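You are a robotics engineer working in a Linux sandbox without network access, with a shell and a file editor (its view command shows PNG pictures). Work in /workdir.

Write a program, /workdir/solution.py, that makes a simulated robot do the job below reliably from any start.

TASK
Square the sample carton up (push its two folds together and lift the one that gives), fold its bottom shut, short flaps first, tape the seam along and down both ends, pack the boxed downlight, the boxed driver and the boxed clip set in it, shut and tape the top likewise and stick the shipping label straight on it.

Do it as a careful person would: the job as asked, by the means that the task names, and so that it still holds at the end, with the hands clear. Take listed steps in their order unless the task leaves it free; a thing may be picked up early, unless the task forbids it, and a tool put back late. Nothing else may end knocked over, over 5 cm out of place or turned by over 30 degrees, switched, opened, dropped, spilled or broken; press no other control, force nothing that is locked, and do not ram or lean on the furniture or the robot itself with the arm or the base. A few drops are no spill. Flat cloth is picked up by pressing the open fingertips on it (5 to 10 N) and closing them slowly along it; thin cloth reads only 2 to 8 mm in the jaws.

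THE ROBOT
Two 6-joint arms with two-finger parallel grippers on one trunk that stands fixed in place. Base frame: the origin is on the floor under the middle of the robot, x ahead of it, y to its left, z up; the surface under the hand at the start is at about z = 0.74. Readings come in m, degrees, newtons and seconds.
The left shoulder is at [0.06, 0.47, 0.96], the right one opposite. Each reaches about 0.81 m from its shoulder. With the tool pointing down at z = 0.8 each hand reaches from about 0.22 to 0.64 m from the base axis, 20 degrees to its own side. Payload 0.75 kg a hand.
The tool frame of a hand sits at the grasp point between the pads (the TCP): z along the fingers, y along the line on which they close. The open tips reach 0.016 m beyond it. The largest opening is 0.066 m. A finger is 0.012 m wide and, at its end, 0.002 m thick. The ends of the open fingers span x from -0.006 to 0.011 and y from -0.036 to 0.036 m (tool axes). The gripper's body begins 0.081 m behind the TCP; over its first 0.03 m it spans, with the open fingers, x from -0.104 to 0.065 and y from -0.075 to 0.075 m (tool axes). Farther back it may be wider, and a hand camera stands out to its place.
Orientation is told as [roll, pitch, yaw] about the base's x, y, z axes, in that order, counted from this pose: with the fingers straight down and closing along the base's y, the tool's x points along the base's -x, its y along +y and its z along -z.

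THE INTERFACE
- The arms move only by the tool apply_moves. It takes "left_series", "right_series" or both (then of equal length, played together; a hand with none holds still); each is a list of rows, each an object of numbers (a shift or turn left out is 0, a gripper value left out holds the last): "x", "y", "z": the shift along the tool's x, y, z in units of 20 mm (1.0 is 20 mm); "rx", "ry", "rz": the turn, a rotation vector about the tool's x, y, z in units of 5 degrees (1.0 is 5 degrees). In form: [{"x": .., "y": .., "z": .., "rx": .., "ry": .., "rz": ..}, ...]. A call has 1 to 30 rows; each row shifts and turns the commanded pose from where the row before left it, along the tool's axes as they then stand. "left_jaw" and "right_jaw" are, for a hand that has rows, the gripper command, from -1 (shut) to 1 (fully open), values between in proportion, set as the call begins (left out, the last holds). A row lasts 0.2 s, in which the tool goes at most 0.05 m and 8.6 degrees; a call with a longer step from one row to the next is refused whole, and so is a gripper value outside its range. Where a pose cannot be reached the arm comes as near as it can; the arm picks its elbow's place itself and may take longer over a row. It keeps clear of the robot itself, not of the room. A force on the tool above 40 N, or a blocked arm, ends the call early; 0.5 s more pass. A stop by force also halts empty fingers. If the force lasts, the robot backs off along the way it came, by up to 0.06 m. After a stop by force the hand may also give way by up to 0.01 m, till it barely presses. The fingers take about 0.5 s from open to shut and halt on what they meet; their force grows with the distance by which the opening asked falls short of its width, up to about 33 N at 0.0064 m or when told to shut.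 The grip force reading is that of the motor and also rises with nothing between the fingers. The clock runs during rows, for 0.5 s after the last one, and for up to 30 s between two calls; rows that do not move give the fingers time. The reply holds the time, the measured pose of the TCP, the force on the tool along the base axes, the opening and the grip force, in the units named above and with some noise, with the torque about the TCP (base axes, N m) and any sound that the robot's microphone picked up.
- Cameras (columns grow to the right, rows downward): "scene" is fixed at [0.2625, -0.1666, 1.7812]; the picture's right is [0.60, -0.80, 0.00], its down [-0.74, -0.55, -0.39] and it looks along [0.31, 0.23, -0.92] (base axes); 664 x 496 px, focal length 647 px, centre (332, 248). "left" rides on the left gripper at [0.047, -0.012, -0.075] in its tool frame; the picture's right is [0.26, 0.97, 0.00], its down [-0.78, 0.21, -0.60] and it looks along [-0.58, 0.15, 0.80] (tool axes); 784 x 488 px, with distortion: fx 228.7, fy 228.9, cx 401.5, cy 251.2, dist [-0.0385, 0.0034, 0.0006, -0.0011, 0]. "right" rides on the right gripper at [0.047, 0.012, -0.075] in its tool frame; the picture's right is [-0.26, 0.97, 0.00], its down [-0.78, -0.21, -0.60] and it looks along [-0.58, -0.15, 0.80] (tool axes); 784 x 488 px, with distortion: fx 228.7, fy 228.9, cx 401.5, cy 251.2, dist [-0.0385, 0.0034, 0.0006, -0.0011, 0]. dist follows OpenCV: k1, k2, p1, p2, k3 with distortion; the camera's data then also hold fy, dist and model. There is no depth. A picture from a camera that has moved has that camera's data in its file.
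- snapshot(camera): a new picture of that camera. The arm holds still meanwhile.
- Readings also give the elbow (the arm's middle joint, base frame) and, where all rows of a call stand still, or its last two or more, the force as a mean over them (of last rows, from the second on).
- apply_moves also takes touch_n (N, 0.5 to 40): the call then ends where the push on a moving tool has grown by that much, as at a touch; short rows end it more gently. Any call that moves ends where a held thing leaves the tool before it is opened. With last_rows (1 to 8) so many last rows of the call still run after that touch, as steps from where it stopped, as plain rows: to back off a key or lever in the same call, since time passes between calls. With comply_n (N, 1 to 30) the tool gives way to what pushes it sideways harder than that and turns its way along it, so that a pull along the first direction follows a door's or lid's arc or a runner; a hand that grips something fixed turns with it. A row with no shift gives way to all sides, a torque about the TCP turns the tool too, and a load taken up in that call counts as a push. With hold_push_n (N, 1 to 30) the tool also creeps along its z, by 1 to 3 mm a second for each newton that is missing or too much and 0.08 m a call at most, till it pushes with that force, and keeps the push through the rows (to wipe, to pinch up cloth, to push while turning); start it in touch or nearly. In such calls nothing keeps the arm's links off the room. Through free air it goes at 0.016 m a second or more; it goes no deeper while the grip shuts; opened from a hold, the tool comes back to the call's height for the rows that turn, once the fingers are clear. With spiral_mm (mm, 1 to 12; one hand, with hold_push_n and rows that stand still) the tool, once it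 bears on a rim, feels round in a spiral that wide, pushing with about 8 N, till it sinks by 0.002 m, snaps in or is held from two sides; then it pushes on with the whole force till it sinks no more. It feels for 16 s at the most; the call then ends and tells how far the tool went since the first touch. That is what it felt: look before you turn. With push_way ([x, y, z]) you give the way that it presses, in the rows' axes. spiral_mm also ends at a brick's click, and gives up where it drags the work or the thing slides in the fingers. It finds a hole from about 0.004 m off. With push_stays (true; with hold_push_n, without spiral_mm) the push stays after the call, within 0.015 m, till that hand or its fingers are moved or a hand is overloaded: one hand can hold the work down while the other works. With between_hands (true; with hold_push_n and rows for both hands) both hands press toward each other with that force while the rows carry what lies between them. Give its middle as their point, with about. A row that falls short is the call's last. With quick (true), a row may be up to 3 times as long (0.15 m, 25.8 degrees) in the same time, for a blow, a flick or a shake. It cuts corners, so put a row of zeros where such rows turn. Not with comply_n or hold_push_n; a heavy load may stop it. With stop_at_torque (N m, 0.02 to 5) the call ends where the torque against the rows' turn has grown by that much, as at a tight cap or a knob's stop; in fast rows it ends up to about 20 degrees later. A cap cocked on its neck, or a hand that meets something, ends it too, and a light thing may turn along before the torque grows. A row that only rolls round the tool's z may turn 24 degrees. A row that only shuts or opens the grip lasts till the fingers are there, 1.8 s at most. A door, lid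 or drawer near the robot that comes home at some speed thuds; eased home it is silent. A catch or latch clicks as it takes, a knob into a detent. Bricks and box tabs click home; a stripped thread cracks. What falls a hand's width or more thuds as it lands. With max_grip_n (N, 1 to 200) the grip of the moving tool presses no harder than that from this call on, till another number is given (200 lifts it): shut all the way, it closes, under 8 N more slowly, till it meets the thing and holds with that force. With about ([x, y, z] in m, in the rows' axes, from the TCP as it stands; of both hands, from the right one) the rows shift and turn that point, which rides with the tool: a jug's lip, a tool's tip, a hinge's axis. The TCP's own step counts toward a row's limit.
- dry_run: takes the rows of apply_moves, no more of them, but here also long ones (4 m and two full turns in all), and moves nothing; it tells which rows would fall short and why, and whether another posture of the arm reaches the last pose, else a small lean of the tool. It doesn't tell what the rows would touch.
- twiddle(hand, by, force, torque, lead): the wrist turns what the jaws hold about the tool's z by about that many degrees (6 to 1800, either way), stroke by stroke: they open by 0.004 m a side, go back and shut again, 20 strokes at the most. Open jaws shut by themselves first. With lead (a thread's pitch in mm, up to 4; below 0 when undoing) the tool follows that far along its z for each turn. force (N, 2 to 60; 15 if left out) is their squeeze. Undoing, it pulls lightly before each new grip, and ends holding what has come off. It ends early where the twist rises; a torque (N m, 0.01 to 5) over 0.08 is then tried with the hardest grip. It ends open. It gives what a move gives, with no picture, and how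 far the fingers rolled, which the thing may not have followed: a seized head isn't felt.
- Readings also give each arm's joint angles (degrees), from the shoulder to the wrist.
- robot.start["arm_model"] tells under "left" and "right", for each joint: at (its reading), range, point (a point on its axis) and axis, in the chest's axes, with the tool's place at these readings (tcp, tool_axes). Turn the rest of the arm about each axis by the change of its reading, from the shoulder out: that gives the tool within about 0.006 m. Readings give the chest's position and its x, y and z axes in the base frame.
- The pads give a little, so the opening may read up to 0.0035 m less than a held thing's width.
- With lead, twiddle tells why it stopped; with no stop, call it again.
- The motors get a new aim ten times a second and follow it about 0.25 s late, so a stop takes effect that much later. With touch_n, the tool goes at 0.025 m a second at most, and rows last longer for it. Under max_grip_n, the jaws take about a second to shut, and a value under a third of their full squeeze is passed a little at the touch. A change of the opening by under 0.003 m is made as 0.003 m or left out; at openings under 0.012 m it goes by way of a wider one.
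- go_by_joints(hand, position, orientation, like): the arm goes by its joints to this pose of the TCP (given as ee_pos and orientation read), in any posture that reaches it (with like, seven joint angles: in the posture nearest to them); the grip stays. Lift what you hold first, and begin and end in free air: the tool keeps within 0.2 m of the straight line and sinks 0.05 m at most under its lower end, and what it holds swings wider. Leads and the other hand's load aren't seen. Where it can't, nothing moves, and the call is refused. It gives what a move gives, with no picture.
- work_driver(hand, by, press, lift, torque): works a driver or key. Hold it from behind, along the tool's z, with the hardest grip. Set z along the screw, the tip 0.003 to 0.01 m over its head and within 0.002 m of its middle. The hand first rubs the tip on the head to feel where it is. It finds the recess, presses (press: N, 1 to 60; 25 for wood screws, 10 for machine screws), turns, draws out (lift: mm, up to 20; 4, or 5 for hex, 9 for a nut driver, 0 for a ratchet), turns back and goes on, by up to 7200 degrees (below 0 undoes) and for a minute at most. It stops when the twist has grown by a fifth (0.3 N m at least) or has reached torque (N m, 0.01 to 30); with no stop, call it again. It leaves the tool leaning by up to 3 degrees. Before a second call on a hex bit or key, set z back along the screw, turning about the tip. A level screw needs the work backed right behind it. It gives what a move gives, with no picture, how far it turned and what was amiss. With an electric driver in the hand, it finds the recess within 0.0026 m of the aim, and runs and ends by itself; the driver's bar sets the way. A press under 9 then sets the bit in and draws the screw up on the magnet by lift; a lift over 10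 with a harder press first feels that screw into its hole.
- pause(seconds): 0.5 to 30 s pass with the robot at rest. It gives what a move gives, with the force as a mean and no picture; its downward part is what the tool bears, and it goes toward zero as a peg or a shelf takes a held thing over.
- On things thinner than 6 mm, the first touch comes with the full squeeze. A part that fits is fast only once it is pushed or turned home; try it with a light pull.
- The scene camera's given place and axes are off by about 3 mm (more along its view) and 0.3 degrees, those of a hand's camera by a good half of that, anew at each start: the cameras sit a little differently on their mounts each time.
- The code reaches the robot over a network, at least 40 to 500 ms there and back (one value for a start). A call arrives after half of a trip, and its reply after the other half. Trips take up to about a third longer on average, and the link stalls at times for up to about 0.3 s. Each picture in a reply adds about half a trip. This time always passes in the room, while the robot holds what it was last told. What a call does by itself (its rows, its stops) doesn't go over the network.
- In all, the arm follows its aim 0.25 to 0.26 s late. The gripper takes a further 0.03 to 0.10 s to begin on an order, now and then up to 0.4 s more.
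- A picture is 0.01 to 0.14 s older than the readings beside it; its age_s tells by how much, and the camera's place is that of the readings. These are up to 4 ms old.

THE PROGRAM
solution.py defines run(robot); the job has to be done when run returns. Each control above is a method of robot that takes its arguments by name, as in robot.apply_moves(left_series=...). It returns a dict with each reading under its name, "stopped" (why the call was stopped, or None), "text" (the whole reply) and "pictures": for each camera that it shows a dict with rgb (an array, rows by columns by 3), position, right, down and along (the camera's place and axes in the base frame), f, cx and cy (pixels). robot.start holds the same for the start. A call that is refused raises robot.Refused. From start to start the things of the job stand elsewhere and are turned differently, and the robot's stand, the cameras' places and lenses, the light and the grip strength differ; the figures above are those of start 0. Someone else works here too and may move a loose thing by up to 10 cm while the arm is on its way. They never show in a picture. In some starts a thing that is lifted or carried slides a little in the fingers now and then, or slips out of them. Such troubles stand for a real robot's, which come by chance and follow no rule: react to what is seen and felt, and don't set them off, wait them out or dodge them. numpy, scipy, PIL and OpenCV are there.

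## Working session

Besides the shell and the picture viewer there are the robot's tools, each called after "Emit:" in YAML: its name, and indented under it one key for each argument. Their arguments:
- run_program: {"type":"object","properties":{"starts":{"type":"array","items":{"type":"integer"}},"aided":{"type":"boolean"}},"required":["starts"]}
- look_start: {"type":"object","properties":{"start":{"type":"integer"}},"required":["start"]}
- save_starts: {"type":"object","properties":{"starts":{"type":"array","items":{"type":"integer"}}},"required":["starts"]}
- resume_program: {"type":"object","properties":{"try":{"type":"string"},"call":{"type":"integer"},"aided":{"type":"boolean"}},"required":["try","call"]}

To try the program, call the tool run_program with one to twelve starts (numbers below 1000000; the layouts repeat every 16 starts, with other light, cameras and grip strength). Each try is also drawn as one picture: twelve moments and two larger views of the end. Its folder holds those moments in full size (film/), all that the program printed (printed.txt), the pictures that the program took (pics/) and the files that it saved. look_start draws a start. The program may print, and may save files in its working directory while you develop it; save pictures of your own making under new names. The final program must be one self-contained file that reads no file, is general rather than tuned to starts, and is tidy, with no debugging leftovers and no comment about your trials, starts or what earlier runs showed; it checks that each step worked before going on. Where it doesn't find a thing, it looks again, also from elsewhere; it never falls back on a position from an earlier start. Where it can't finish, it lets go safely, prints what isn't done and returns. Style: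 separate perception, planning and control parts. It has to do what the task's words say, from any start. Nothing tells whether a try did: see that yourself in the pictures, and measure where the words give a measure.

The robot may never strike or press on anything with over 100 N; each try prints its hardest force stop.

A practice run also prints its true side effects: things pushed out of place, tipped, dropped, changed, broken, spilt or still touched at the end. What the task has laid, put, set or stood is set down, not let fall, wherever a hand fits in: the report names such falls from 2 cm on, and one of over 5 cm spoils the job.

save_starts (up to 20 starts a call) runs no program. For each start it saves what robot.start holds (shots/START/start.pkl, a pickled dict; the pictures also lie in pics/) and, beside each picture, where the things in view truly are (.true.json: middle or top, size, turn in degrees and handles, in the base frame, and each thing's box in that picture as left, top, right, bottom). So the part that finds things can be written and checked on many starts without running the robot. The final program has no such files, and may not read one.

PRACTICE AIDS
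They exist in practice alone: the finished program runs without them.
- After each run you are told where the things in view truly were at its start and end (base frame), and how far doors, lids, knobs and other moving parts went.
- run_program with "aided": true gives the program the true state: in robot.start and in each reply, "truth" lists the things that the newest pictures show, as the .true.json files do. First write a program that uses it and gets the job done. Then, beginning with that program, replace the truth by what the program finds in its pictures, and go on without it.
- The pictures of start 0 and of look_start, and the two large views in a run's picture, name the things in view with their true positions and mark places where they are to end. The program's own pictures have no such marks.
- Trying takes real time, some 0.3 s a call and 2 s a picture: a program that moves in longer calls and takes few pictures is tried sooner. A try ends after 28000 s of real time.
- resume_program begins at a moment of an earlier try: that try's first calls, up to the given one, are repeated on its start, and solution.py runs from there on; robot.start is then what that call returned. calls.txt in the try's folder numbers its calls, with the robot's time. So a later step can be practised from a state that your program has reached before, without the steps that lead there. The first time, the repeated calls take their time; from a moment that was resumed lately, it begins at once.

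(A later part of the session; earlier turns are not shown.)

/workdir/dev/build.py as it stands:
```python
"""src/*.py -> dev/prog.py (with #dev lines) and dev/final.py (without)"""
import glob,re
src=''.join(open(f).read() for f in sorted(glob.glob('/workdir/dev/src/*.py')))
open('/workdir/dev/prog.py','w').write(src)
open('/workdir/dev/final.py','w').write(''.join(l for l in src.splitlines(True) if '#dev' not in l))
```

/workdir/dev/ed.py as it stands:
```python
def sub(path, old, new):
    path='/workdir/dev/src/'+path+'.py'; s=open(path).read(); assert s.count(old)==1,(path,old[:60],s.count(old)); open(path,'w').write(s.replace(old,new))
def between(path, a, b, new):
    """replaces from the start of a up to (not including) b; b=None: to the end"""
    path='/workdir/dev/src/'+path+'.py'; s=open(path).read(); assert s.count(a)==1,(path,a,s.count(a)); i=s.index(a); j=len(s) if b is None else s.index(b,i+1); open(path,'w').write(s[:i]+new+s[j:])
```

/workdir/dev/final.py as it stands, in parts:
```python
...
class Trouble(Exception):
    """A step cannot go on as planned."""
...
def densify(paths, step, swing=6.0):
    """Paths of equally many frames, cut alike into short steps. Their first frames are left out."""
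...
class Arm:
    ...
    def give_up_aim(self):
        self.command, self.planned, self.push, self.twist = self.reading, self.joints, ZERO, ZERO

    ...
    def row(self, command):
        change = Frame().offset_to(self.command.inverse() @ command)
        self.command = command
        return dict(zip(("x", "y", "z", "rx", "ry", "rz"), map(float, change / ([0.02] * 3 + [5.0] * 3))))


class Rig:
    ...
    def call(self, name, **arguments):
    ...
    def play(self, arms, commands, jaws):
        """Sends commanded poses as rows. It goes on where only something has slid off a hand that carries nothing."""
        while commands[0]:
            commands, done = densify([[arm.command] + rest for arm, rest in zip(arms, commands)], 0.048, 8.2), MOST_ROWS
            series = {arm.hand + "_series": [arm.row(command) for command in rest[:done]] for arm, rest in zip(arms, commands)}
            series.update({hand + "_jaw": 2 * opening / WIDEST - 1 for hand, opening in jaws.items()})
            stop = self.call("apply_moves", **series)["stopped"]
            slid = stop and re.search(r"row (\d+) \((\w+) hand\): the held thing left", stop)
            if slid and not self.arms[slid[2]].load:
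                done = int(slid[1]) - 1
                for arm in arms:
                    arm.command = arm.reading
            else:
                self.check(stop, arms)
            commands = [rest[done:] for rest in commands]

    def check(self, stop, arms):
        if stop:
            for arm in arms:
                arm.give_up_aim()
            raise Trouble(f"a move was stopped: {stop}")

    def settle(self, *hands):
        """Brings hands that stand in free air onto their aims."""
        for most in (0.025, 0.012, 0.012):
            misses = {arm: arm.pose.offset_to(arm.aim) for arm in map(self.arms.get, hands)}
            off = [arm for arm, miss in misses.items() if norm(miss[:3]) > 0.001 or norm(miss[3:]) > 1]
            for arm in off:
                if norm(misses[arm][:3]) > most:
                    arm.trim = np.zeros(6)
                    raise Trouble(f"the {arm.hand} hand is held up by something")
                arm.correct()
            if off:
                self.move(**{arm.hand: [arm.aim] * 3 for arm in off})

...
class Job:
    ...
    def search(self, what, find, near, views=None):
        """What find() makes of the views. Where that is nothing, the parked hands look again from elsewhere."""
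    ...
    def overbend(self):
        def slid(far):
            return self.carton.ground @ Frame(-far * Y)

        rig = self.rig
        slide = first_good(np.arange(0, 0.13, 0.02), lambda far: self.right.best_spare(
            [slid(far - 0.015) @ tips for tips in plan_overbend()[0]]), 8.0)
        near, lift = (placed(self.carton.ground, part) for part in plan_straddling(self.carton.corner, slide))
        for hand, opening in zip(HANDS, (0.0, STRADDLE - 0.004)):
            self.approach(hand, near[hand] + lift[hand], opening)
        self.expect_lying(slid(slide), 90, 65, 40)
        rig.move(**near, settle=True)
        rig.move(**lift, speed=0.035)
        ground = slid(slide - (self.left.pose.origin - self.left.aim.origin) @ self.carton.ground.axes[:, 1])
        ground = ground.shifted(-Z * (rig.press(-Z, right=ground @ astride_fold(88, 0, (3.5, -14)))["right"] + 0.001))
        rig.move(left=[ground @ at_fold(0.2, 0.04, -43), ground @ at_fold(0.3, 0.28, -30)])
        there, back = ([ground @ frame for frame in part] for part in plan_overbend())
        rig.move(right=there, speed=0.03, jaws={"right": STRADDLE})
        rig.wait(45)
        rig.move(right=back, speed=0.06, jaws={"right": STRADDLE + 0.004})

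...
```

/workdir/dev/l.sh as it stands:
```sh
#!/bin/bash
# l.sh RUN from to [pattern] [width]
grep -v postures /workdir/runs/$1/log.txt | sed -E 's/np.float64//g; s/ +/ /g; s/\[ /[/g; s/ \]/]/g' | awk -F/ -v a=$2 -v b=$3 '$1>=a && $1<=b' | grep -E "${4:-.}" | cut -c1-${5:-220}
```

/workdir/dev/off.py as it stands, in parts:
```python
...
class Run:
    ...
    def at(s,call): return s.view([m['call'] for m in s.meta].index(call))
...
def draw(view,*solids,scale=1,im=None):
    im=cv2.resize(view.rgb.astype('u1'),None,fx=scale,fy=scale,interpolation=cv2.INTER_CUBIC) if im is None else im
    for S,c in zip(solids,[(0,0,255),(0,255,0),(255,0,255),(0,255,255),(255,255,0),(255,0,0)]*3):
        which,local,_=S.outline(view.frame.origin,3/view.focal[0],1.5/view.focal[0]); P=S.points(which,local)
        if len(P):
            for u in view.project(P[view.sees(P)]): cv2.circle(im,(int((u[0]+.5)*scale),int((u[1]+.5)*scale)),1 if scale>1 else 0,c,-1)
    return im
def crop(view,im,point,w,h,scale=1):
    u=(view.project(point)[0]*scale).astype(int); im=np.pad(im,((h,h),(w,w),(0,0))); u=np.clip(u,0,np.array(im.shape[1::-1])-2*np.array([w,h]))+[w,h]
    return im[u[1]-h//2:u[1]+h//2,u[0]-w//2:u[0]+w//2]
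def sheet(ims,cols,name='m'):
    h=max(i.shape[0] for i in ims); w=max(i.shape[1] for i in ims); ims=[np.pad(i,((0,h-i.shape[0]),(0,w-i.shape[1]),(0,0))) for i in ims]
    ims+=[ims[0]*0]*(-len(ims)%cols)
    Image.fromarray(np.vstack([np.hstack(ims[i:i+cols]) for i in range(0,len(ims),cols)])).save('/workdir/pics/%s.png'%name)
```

```bash
cd /workdir && cat > /tmp/e.py <<'EOF'
from ed import *
between('50_control','''            stop = self.call("apply_moves", **series)["stopped"]''','    def settle(self','''            stop = self.call("apply_moves", **series)["stopped"]
            slid = stop and re.search(r"row (\\d+) \\((\\w+) hand\\): the held thing left", stop)
            if slid and self.arms[slid[2]] in arms and not self.arms[slid[2]].load:
                done = int(slid[1]) - 1
                self.take_up(arms)
            else:
                self.check(stop, arms)
            commands = [rest[done:] for rest in commands]

    def take_up(self, moving):
        """A stop drops the commands of both arms. One that stood pressing on something does so again."""
        for arm in self.arms.values():
            dropped, arm.command = arm.command, arm.reading
            if arm not in moving and arm.push.any():
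                self.call("apply_moves", **{arm.hand + "_series": [
                    arm.row(command) for command in densify([[arm.reading, dropped, dropped]], 0.01)[0]]})

    def check(self, stop, moving):
        if stop:
            self.take_up(moving)
            for arm in moving:
                arm.give_up_aim()
            raise Trouble(f"a move was stopped: {stop}")

''')
sub('60_job','np.arange(0, 0.13, 0.02), lambda far','np.arange(0, 0.3, 0.02), lambda far')
EOF
./py /tmp/e.py; python3 dev/build.py; for s in 0 2 3 6 7 9 10 11 12 13; do echo -n "$s: "; dev/l.sh 091_start$s 0 2000 " G z|rips|MARK before (turn|laying)" | sed -E 's/.* G z (-?[0-9]+) pry ([0-9]+) rips ([0-9]+) true \[[-0-9]+ ([-0-9]+) ([-0-9]+).*/\1:p\2,r\3,y\4,z\5/; s/.* G (third|end) rips ([0-9]+) true \[[-0-9]+ ([-0-9]+) .*/\1:r\2,y\3/; s/([0-9]+).*MARK.*/|\1|/' | tr '\n' ' '; echo; done
```

```text
0: -42:p9,r1,y6,z-45 -23:p15,r2,y7,z-27 -3:p15,r3,y7,z-8 third:r3,y5 end:r7,y0 -8:p9,r1,y11,z-15 -27:p15,r2,y13,z-23 -48:p15,r3,y17,z-45 |412| 
2: -42:p9,r1,y10,z-42 -23:p15,r2,y9,z-25 -3:p15,r3,y6,z3 third:r2,y9 end:r6,y2 -8:p24,r0,y19,z19 -8:p24,r0,y15,z5 -8:p9,r1,y-1,z-9 -27:p24,r1,y2,z-13 -48:p24,r2,y1,z-29 |479| -42:p9,r1,y9,z-41 -23:p24,r2,y6,z-20 -3:p24,r3,y-6,z53 third:r2,y5 end:r6,y-1 -8:p24,r0,y24,z22 -8:p9,r1,y0,z-11 -27:p24,r2,y-7,z21 -48:p24,r2,y-3,z11 |860| 
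3: -42:p9,r1,y15,z-41 -23:p24,r1,y21,z-19 -3:p24,r3,y-9,z48 third:r2,y2 end:r6,y1 -8:p12,r1,y9,z-9 -27:p24,r1,y9,z-23 -48:p24,r2,y7,z-38 |414| 
6: -42:p9,r1,y13,z-44 -23:p15,r2,y15,z-26 -3:p15,r3,y13,z3 third:r2,y8 end:r6,y0 -8:p9,r1,y4,z-18 -27:p15,r2,y6,z-24 -48:p15,r3,y6,z-45 |438| 
7: -42:p9,r1,y12,z-39 -23:p18,r2,y10,z-21 -3:p18,r3,y-3,z38 third:r0,y18 end:r0,y18 -8:p24,r0,y15,z55 -8:p9,r1,y4,z24 -27:p24,r1,y6,z49 -48:p24,r1,y8,z28 |493| -42:p9,r1,y10,z-39 -23:p24,r2,y8,z-19 -3:p24,r3,y-16,z50 third:r1,y-1 end:r3,y-34 -8:p9,r1,y-6,z9 -27:p15,r2,y-6,z10 -48:p21,r3,y-7,z10 |852| 
9: -42:p9,r1,y2,z-42 -23:p15,r2,y3,z-22 -3:p15,r3,y3,z5 third:r3,y4 end:r7,y-1 -8:p9,r1,y7,z-16 -27:p18,r2,y10,z-23 -48:p24,r2,y10,z-39 |428| -42:p9,r1,y-17,z-46 -23:p24,r1,y-25,z-17 -3:p24,r1,y-40,z35 third:r3,y4 end:r8,y1 -8:p24,r0,y35,z34 -8:p9,r1,y-7,z-7 -27:p24,r2,y-9,z25 -48:p24,r2,y-5,z10 |830| 
10: -42:p9,r1,y7,z-40 -23:p21,r2,y14,z-20 -3:p21,r3,y4,z46 third:r2,y6 end:r6,y-1 -8:p9,r1,y7,z-13 -27:p18,r2,y13,z-23 -48:p24,r2,y12,z-41 |477| 
11: -42:p9,r1,y0,z-48 -23:p15,r2,y2,z-31 -3:p15,r3,y2,z-11 third:r3,y4 end:r7,y3 -8:p18,r1,y6,z-17 -27:p21,r2,y6,z-32 -48:p21,r3,y3,z-50 |388| -42:p12,r1,y-4,z-42 -23:p15,r2,y-9,z-27 -3:p24,r2,y-23,z35 third:r3,y2 end:r7,y-2 -8:p18,r1,y13,z-14 -27:p18,r2,y14,z-31 -48:p18,r3,y15,z-52 |758| 
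12: -42:p9,r2,y7,z-41 -23:p15,r2,y9,z-22 -3:p15,r4,y6,z4 third:r2,y1 end:r6,y0 -8:p9,r1,y4,z-14 -27:p24,r1,y7,z-20 -48:p24,r2,y5,z-34 |449| 
13: -42:p18,r1,y-4,z-44 -23:p18,r2,y-4,z-30 -3:p18,r3,y-4,z-10 third:r2,y6 end:r7,y-2 -8:p15,r1,y16,z-22 -27:p15,r2,y17,z-37 -48:p24,r3,y15,z-54 |478| -42:p15,r1,y-2,z-45 -23:p18,r2,y-4,z-28 -3:p18,r3,y-3,z-11 third:r3,y0 end:r7,y-2 -8:p18,r1,y6,z-20 -27:p21,r2,y8,z-36 -48:p21,r3,y6,z-54 |907| 
```

```bash
cd /workdir && cat > /tmp/a.py <<'EOF'
from off import *
import re
ims=[]
for s in (2,3,7,13):
    r='091_start%d'%s; R=Run(r); log=open(R.dir+'/log.txt').read()
    for c in re.findall(r'(\d+)/\d+ === MARK before (?:turning|laying)',log)[-1:]:
        c=int(c); V=[R.at(m['call']) for m in R.meta if c-4<m['call']<=c]
        m=V[-1].meta; o=np.array([.385,-.04,0.86 if s==3 else 0.8])
        ims+=[crop(v,draw(v,scale=2),o,400,300,2) if v.camera!='scene' else crop(v,draw(v,scale=1.5),o,400,300,1.5) for v in V]
sheet(ims,3)
EOF
./py /tmp/a.py
```

```text
(no output)
```

View /workdir/pics/m.png

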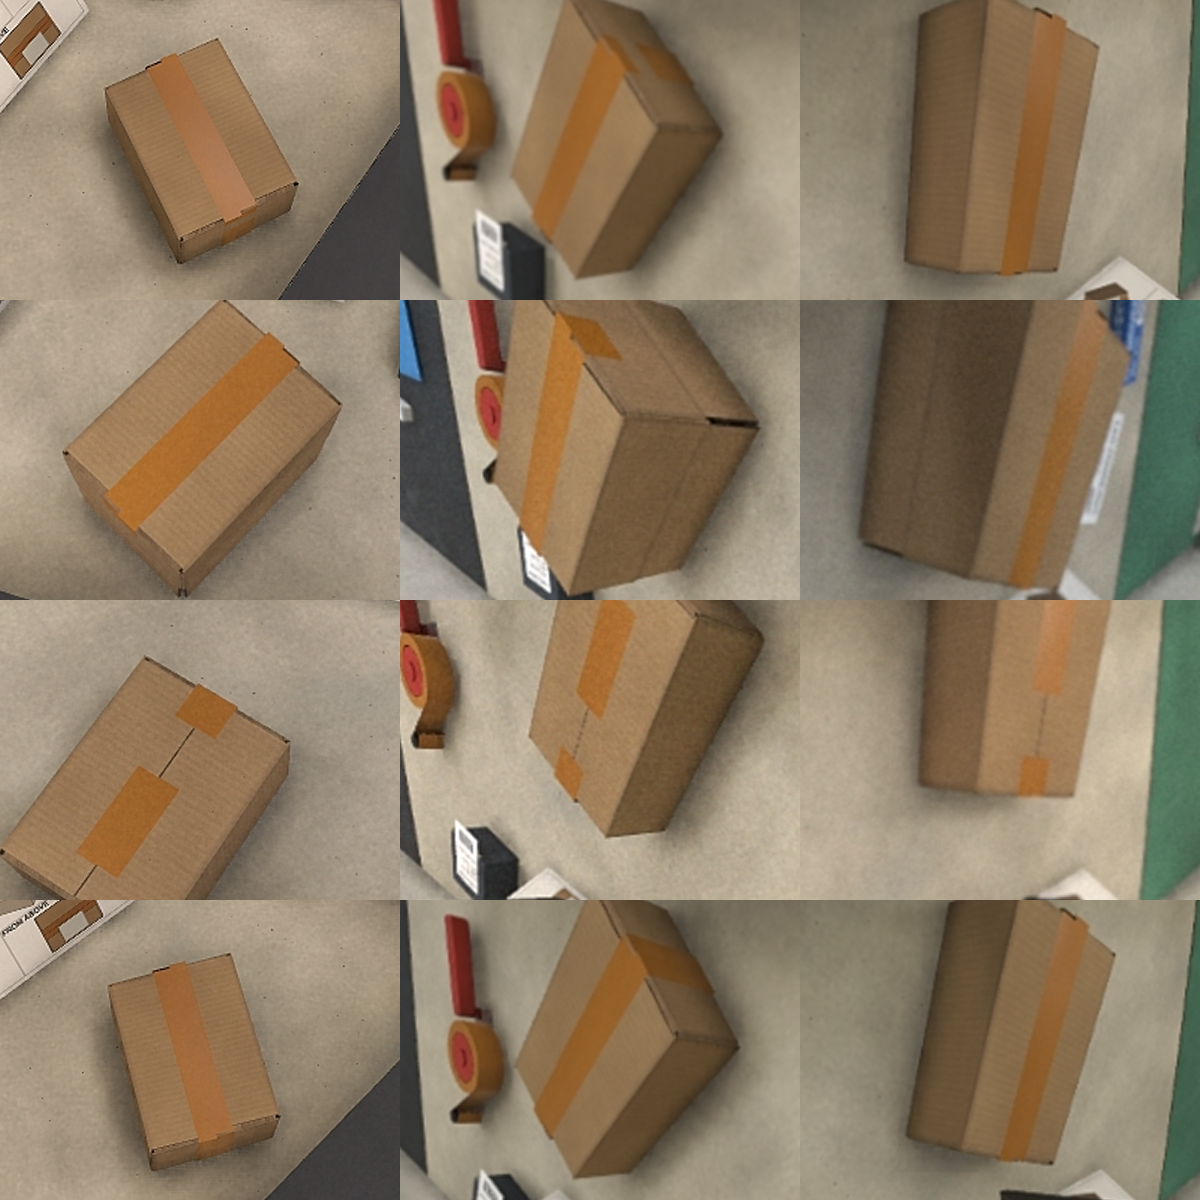

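```bash
cd /workdir; ls; wc dev/src/*.py; cat dev/src/47_plan_tape.py
```

```text
dev
pics
py
runs
shots
show_true.py
solution.py
start0
   219    986   8009 dev/src/10_geometry.py
   226   1332  10339 dev/src/20_shapes.py
   599   3848  31500 dev/src/30_perception.py
    71    434   3240 dev/src/40_planning.py
   189   1200   9273 dev/src/42_plan_room.py
   133    985   6823 dev/src/44_plan_carton.py
    81    580   3961 dev/src/46_plan_flaps.py
    94    626   4425 dev/src/47_plan_tape.py
    68    421   3466 dev/src/48_plan_packing.py
    72    477   3687 dev/src/49_plan_label.py
   275   1495  13798 dev/src/50_control.py
   770   3666  38336 dev/src/60_job.py
  2797  16050 136857 total


# ======================================================================================
# Planning: the tape gun. While it is held, the right arm's tool is the gun's frame moved to its roller.
# ======================================================================================

GUN_WEIGHT, GUN_BALANCE, GUN_OPENING = 4.5, np.array([0.02, -0.01, 0.0]), 0.044
GUN_NOSE = np.array([0.147, -0.058, -GUN_HALF_WIDTH])
GUN_LEANS, GUN_SWEEPS = ((7, 7), (10, 7), (13, 7), (13, 3), (16, 0)), (-20, -35, -50, -65)


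@dataclass
class GunLift:
    """How the lying gun is taken up and laid back.

    The hand leans sideways to keep the forearm off its stop, and pitches to allow for the gun's sag. The gun
    rolls up from its side with its nose near the table, and sweeps round meanwhile to spare the wrist.
    """
    gun: Frame
    lean: float
    pitch: float
    sweep: float

    def grip(self, up=0.0):
        tilt = turn(X, self.lean + 50 * up) @ turn(Y, self.pitch - 50 * up)
        return self.gun @ GUN_GRIP.shifted(up * Z).turned(tilt) @ FINGERTIP

    @property
    def hang(self):
        """How the gun hangs in the hand as it is gripped."""
        return np.r_[ZERO, rotvec((turn(X, self.lean) @ turn(Y, self.pitch)).T)]

    def rollers(self):
        def rolled(share, up):
            axes = turn(Z, self.sweep * share) @ self.gun.axes @ turn(Y, 28 * share) @ turn(X, 58 * share)
            return Frame(self.gun.at(GUN_NOSE) + up * Z, axes) @ Frame(ROLLER - GUN_NOSE)

        return [rolled(k / 10, min(0.01, 0.005 * k)) for k in range(11)] + [rolled(1.2, 0.05), rolled(1.45, 0.15)]

    def taking(self):
        """The fingertips' path down to the handle and up with the gun."""
        fingers = gun_as_tool(self.hang, 90).inverse() @ FINGERTIP
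        return [self.grip(0.13), self.grip(0.06)] + [roller @ fingers for roller in self.rollers()]

    def laying(self, hang):
        """The fingertips' path that lays the gun back. It has slid in the jaws, but squares itself as it rolls."""
        held, lying = gun_as_tool(hang), gun_as_tool(self.hang + hang * [1, 0, 0, 0, 0, 0], 90)
        return [roller.shifted(0.002 * Z) @ held.blend(lying, done).inverse() @ FINGERTIP
                for roller, done in zip(self.rollers()[::-1], np.r_[0, 0, np.linspace(0, 1, 11)])]


def gun_as_tool(hang, most=(10, 9, 30)):
    """The roller as the hand's tool. The wrist can make good only so much of each turn of the gun in the jaws."""
    roller = GUN_GRIP.inverse() @ hanging(hang) @ Frame(ROLLER)
    return Frame(roller.origin, GUN_GRIP.axes.T @ spin(np.clip(hang[3:], np.negative(most), most)))


def rolling(x, z, slope, push=(0, 0)):
    """The roller in the carton's frame, z above the shut flaps. The handle rises toward +x with the slope."""
    return Frame([x, 0, LID + z], turn(Z, 180) @ turn(Y, slope) @ np.column_stack([X, Z, -Y]), [push[0], 0, push[1]])


def pried(roller, angle):
    """The aim for a roller that the hand presses on by turning the gun about the grip."""
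    grip = Frame(GUN_GRIP.origin - ROLLER)
    return (roller @ grip @ Frame(axes=turn(Z, angle)) @ grip.inverse()).pushing(roller.push)


END = LENGTH / 2 + BOARD
WALL_SLOPES = {-1: 110.0, 1: 35.0}
WALL_STOPS = {-1: (-0.042, -0.023, -0.003), 1: (-0.008, -0.027, -0.048)}
# How far the roller wanders sideways at the first, second and third press, as the handle shifts in the jaws.
WALL_DRIFTS = {-1: (-0.009, -0.004, -0.004), 1: (0.0, 0.0, 0.0)}


def on_wall(end, z, pry=0.0, force=0.0, gap=0.0):
    """The roller on the wall at one end (-1 or 1) of the seam."""
    return pried(rolling(end * (END + ROLLER_RADIUS + gap), z, WALL_SLOPES[end], (-end * force, 0)), end * pry)


def on_top(x, force=0.0, gap=0.0, slope=80.0):
    """The roller on the seam. At this slope it lies right under the grip, so the push does not pry."""
    return rolling(x, ROLLER_RADIUS + gap, slope, (0, -force))


def plan_leaving_seam():
    """Up from the far wall and back over the carton. The gun leans, so that the wrist stays bent."""
    return [rolling(x, 0.06, slope).shifted(y * Y).turned(turn(X, lean))
            for x, y, slope, lean in ((END + 0.04, 0, 50, -20), (0.0, 0.08, 75, -20), (-0.08, 0.16, 70, 0))]


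def holding_aside(force=0.0, up=0.0):
    """The open left fingertips on the far flap, leaning out of the gun's way."""
    return Frame([0.03, -0.064, LID + 0.003 + up], leaning(-90, 30, 270), -force * Z)
```

```bash
cd /workdir; grep -n "def \|^class " dev/src/60_job.py; cat dev/harness.py; cat dev/stub.py
```

```text
7:def columns(pairs):
12:def placed(frame, pairs):
16:def place_of(frame):
20:class Job:
23:    def __init__(self, robot):
30:    def steps(self):
46:    def persist(self, step, hands=HANDS, tries=3):
61:    def let_go(self, hand):
80:    def park(self, *hands):
93:    def approach(self, hand, path, opening=None):
107:    def tour(self, hand, poses):
117:    def search(self, what, find, near, views=None):
130:    def see_flat_carton(self):
137:    def see_carton(self):
145:    def see_box(self, name, views=None):
146:        def find(views):
157:    def see_gun(self, views=None):
158:        def find(views):
166:    def see_held_gun(self):
177:    def see_label(self, near, views=None):
183:    def learn_arms(self):
208:    def make_room(self):
231:    def set_aside(self, name, zone):
241:    def hand_over(self, name):
252:    def draw_in(self, name):
271:    def transfer(self, hand, name, grip, spot):
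277:    def pick_box(self, hand, name, grip):
294:    def set_down(self, hand, spot, above=0.0):
305:    def slide_flat_carton(self, start, goal):
322:    def square_up(self):
335:    def expect_lying(self, ground, *corners):
338:    def lift_fold(self):
352:    def overbend(self):
353:        def slid(far):
376:    def tumble(self, plan, goal):
387:    def stand_up(self):
394:    def turn_over(self):
401:    def place_carton(self, place, yaw):
423:    def fold_short_flaps(self):
444:    def bend_far_flap(self):
478:    def come_to_flap(self, hand, near, fold):
483:    def fold_long_flaps(self):
506:    def check_shut(self):
513:    def seal(self):
524:    def plan_gun_lift(self):
525:        def spare(lift):
536:    def take_gun(self):
553:    def return_gun(self):
555:        def is_home():
567:    def put_gun_back(self):
588:    def tape_wall(self, end):
614:    def tape_top(self):
635:    def tape_seam(self):
651:    def pack(self, name):
663:    def plan_putting_in(self, name):
675:    def put_in(self, name, grip, turned):
698:    def take_label(self):
715:    def lay_label(self):
737:    def press_label(self):
746:    def dab(self, label, spots):
761:def run(robot):
"""Development harness: logs, truth, and job state at step boundaries (for resume_program)."""
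import sys,os,pickle,glob,time,traceback,builtins
sys.path.insert(0,'/workdir/dev')
import numpy as np, prog, cmodel
from prog import *
np.set_printoptions(suppress=True,linewidth=220,precision=1)
class Robot:
    def __init__(s,robot,dev): s._r,s._d=robot,dev; s.start=robot.start; s.Refused=robot.Refused
    def __getattr__(s,n):
        f=getattr(s._r,n); d=s._d
        def call(**k):
            d.calls+=1
            try: r=f(**k)
            except s.Refused as e: d.log('REFUSED',n,str(e)[:300]); raise
            d.last=r
            if 'time_s' in r: d.time=r['time_s']
            if r.get('truth') and r.get('pictures'): d.merge(r['truth'])
            if r.get('heard'): d.log('HEARD',str(r['heard']).replace('a rip','R')[:160])
            if r.get('stopped'): d.log('STOPPED',r['stopped'][:300])
            odd=[l for l in r['text'].split('\n') if not any(w in l.split(':')[0] for w in ('time_s','ee_pos','orientation','force','torque','opening','joint','elbow','chest','heard','stopped'))]
            if odd and n!='snapshot': d.log('TEXT',n,' | '.join(odd)[:400])
            return r
        return call
class Dev:
    def __init__(s): s.calls=0; s.time=0; s.ang={}; s.known={}; s.cp=None; s.views=[]; s.moves=[]; s.asks=[]; s.gauge=np.zeros(3)
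    def log(s,*a):
        with open('log.txt','a') as f: builtins.print('%d/%.0f'%(s.calls,s.time),*a,file=f)
    def merge(s,truth):
        old=s.known.get('sample carton'); s.known.update({t['name']:t for t in truth}); cp=cmodel.cpose(truth,s.ang); new=s.known.get('sample carton')
        if cp is None and s.cp and old and new is not old: cp=(np.array(new['centre']),turn(Z,new.get('yaw',0)-old.get('yaw',0))@s.cp[1],-1)
        s.cp=cp or s.cp
    def saw(s,rig,view):
        s.views.append(dict(call=s.calls,camera=view.camera,truth=s.last.get('truth'),ang=dict(s.ang),cp=s.cp,arms={h:(a.joints,a.opening) for h,a in rig.arms.items()}))
        view.call=s.calls
        if view.camera in HANDS: a=rig.arms[view.camera]; s.moves.append((a.hand,a.led,a.joints,a.heading,a.planned,norm(a.push)+norm(a.twist)+a.weight,-s.calls,np.r_[a.force,a.torque]))
    def moved(s,rig,arms,settle):
        for a in arms:
            if a.load and abs(a.opening-getattr(a,'was',a.opening))>0.005: s.log('   OPENING',a.hand,a.load,'%.1f -> %.1f'%(a.was*1000,a.opening*1000))
            a.was=a.opening if a.load else 0; a.load or a.__dict__.pop('was')
        for a in arms: s.moves.append((a.hand,a.led,a.joints,a.heading,a.planned,norm(a.push)+norm(a.twist)+a.weight,s.calls,np.r_[a.force,a.torque]))
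    def true_carton(s):
        """middle, axes (length, width, toward top)"""
        o,R,_=s.cp; th=s.ang.get('th',2); return o+R@np.array([0,-0.085*cos(th),0.00175+0.085*sin(th)]),np.column_stack([R[:,1],R[:,2],R[:,0]])
    def carton(s,job,tag):
        c=getattr(job,'carton',None); t=''
        if c is not None: t='est %s yaw %.1f th %.0f up %s'%((c.frame.origin*1000).round().astype(int),c.frame.yaw%180,c.corner,c.upper.round().astype(int))
        if s.cp:
            m,A=s.true_carton(); t+=' | true %s yaw %.1f top %s %s'%((m*1000).round().astype(int),bearing(A[:,0])%180,(A[:,2]*100).round().astype(int),' '.join('%s=%.0f'%kv for kv in sorted(s.ang.items()) if abs(kv[1])>1.5))
        s.log('C',tag,t)
    def peek(s,job,tag,*keys,cam='scene',hands=True):
        """an extra picture, only to log the truth"""
        job.rig.look(cam); s.carton(job,tag) if not keys else s.things(tag,*keys)
        if hands: s.hands(job)
    def hands(s,job,tag=''):
        s.log('   ',tag,*['%s %s miss %s F %s op %.0f q %s |'%(h[0],(a.pose.origin*1000).round().astype(int),(a.aim.offset_to(a.pose)*[1e3,1e3,1e3,1,1,1]).round().astype(int),a.force.round().astype(int),a.opening*1000,a.joints.round().astype(int)) for h,a in job.rig.arms.items() if norm(a.planned-PARKED)>5])
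    def springs(s,a):
        P=Posture(a.hand,a.joints); t=-P.jacobian(P.tcp.origin).T@np.r_[a.force,a.torque]; d=a.led-a.joints-a.springs(a.joints,ZERO,ZERO)
        s.log('   K',a.hand[0],'F',a.force,'tau',t,'dq',d,'K',(t/np.radians(d)).round())
    def gun(s,job,tag,cams=('scene',)):
        """true roller and true in-hand turn against what the program believes, in the carton's frame"""
        for c in cams: job.rig.look(c)
        a=job.right; t=s.known['red tape gun']; G=a.pose@Frame(-ROLLER); c=np.array(t['centre']); d=unit(np.array(t['handles'][0])-c); w=np.degrees(cross(unit(G.axes@[-0.094,-0.017,0]),d))
        R=spin(w)@G.axes; m,A=s.true_carton(); F=standing(*m,job.carton.frame.yaw+wrap(bearing(A[:,0])-job.carton.frame.yaw,180)); E=job.carton.frame
        s.log('G',tag,'true',(1000*(F.local(c+R@ROLLER)-LID*Z)).round().astype(int),'est',(1000*(E.local(a.pose.origin)-LID*Z)).round().astype(int),'aim',(1000*(E.local(a.aim.origin)-LID*Z)).round().astype(int),'turn',w@G.axes,'F',(a.force@E.axes).round().astype(int),'tw %.2f op %.1f'%(a.torque@a.tcp.axes[:,2],a.opening*1000),'box',(m*1000).round().astype(int),'%.0f'%F.yaw,'q',a.joints.round().astype(int))
    def things(s,tag,*keys):
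        s.log('T',tag,*['%s %s yaw %s tilt %s'%(n,(np.array(t.get('centre',t.get('top')))*1000).round().astype(int),t.get('yaw'),t.get('tilt')) for n,t in s.known.items() if any(k in n for k in keys)])
    def guessed(s,job,guesses): s.asks.append((s.calls,list(guesses),job.scene.obstacles()))
    def here(s,job,name): s.mark(job,s.index,name)
    def trouble(s,job):
        e=sys.exc_info()[1]; s.log('TROUBLE',type(e).__name__,str(e)[:200],' '.join('%s:%d'%(f.name,f.lineno) for f in traceback.extract_tb(e.__traceback__)[1:6])); s.hands(job)
    def key(s,r): return np.r_[r['time_s'],r['left_ee_pos'],r['right_ee_pos']]
    def mark(s,job,index,name):
        job.rig.call('pause',seconds=0.5); robot=job.rig.robot; job.rig.robot=None
        pickle.dump((job,index,{k:v for k,v in s.__dict__.items() if k not in('last','views','moves','asks')}),open('/workdir/dev/state/%s.pkl'%'_'.join('%.4f'%v for v in s.key(s.last)),'wb'))
        job.rig.robot=robot; s.log('=== MARK before',name)
    def resume(s,start):
        best=None
        for f in sorted(glob.glob('/workdir/dev/state/*.pkl'),key=os.path.getmtime):
            d=np.abs(np.array([float(v) for v in os.path.basename(f)[:-4].split('_')])-s.key(start)); e=d[0]/1.0+d[1:].max()/0.002
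            if d[0]<5 and (best is None or e<=best[0]+0.02): best=(e,f)
        job,index,d=pickle.load(open(best[1],'rb')); s.__dict__.update(d); s.log('RESUMED %.2f'%best[0]); return job,index
def run(robot,until=None,extra=None,skip=False,tries=3):
    dev=prog.DEV=Dev(); t0=time.time(); wrapped=Robot(robot,dev)
    if robot.start.get('truth'): dev.merge(robot.start['truth'])
    if robot.start['time_s']>0: job,index=dev.resume(robot.start); job.rig.robot=wrapped
    else: job,index=Job(wrapped),0
    first=index
    try:
        while not skip and index<len(job.steps()):
            words,step=job.steps()[index]; dev.index=index
            if until and until in words: break
            job.persist(step,tries=tries); index+=1
            dev.mark(job,index,job.steps()[index][0] if index<len(job.steps()) else 'end')
        if extra: extra(job,dev,lambda name:dev.mark(job,index,name))
    except Exception: dev.log('EXC',traceback.format_exc().splitlines()[-1])
    job.rig.robot=None
    pickle.dump(dict(job=job,views=dev.views,moves=dev.moves,asks=dev.asks),open('dev.pkl','wb'))
    dev.log('END real %.0f s cpu %.0f s'%(time.time()-t0,time.process_time()))
import sys; sys.path.insert(0,'/workdir/dev')
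import harness
def run(robot): harness.run(robot,tries=3)
```

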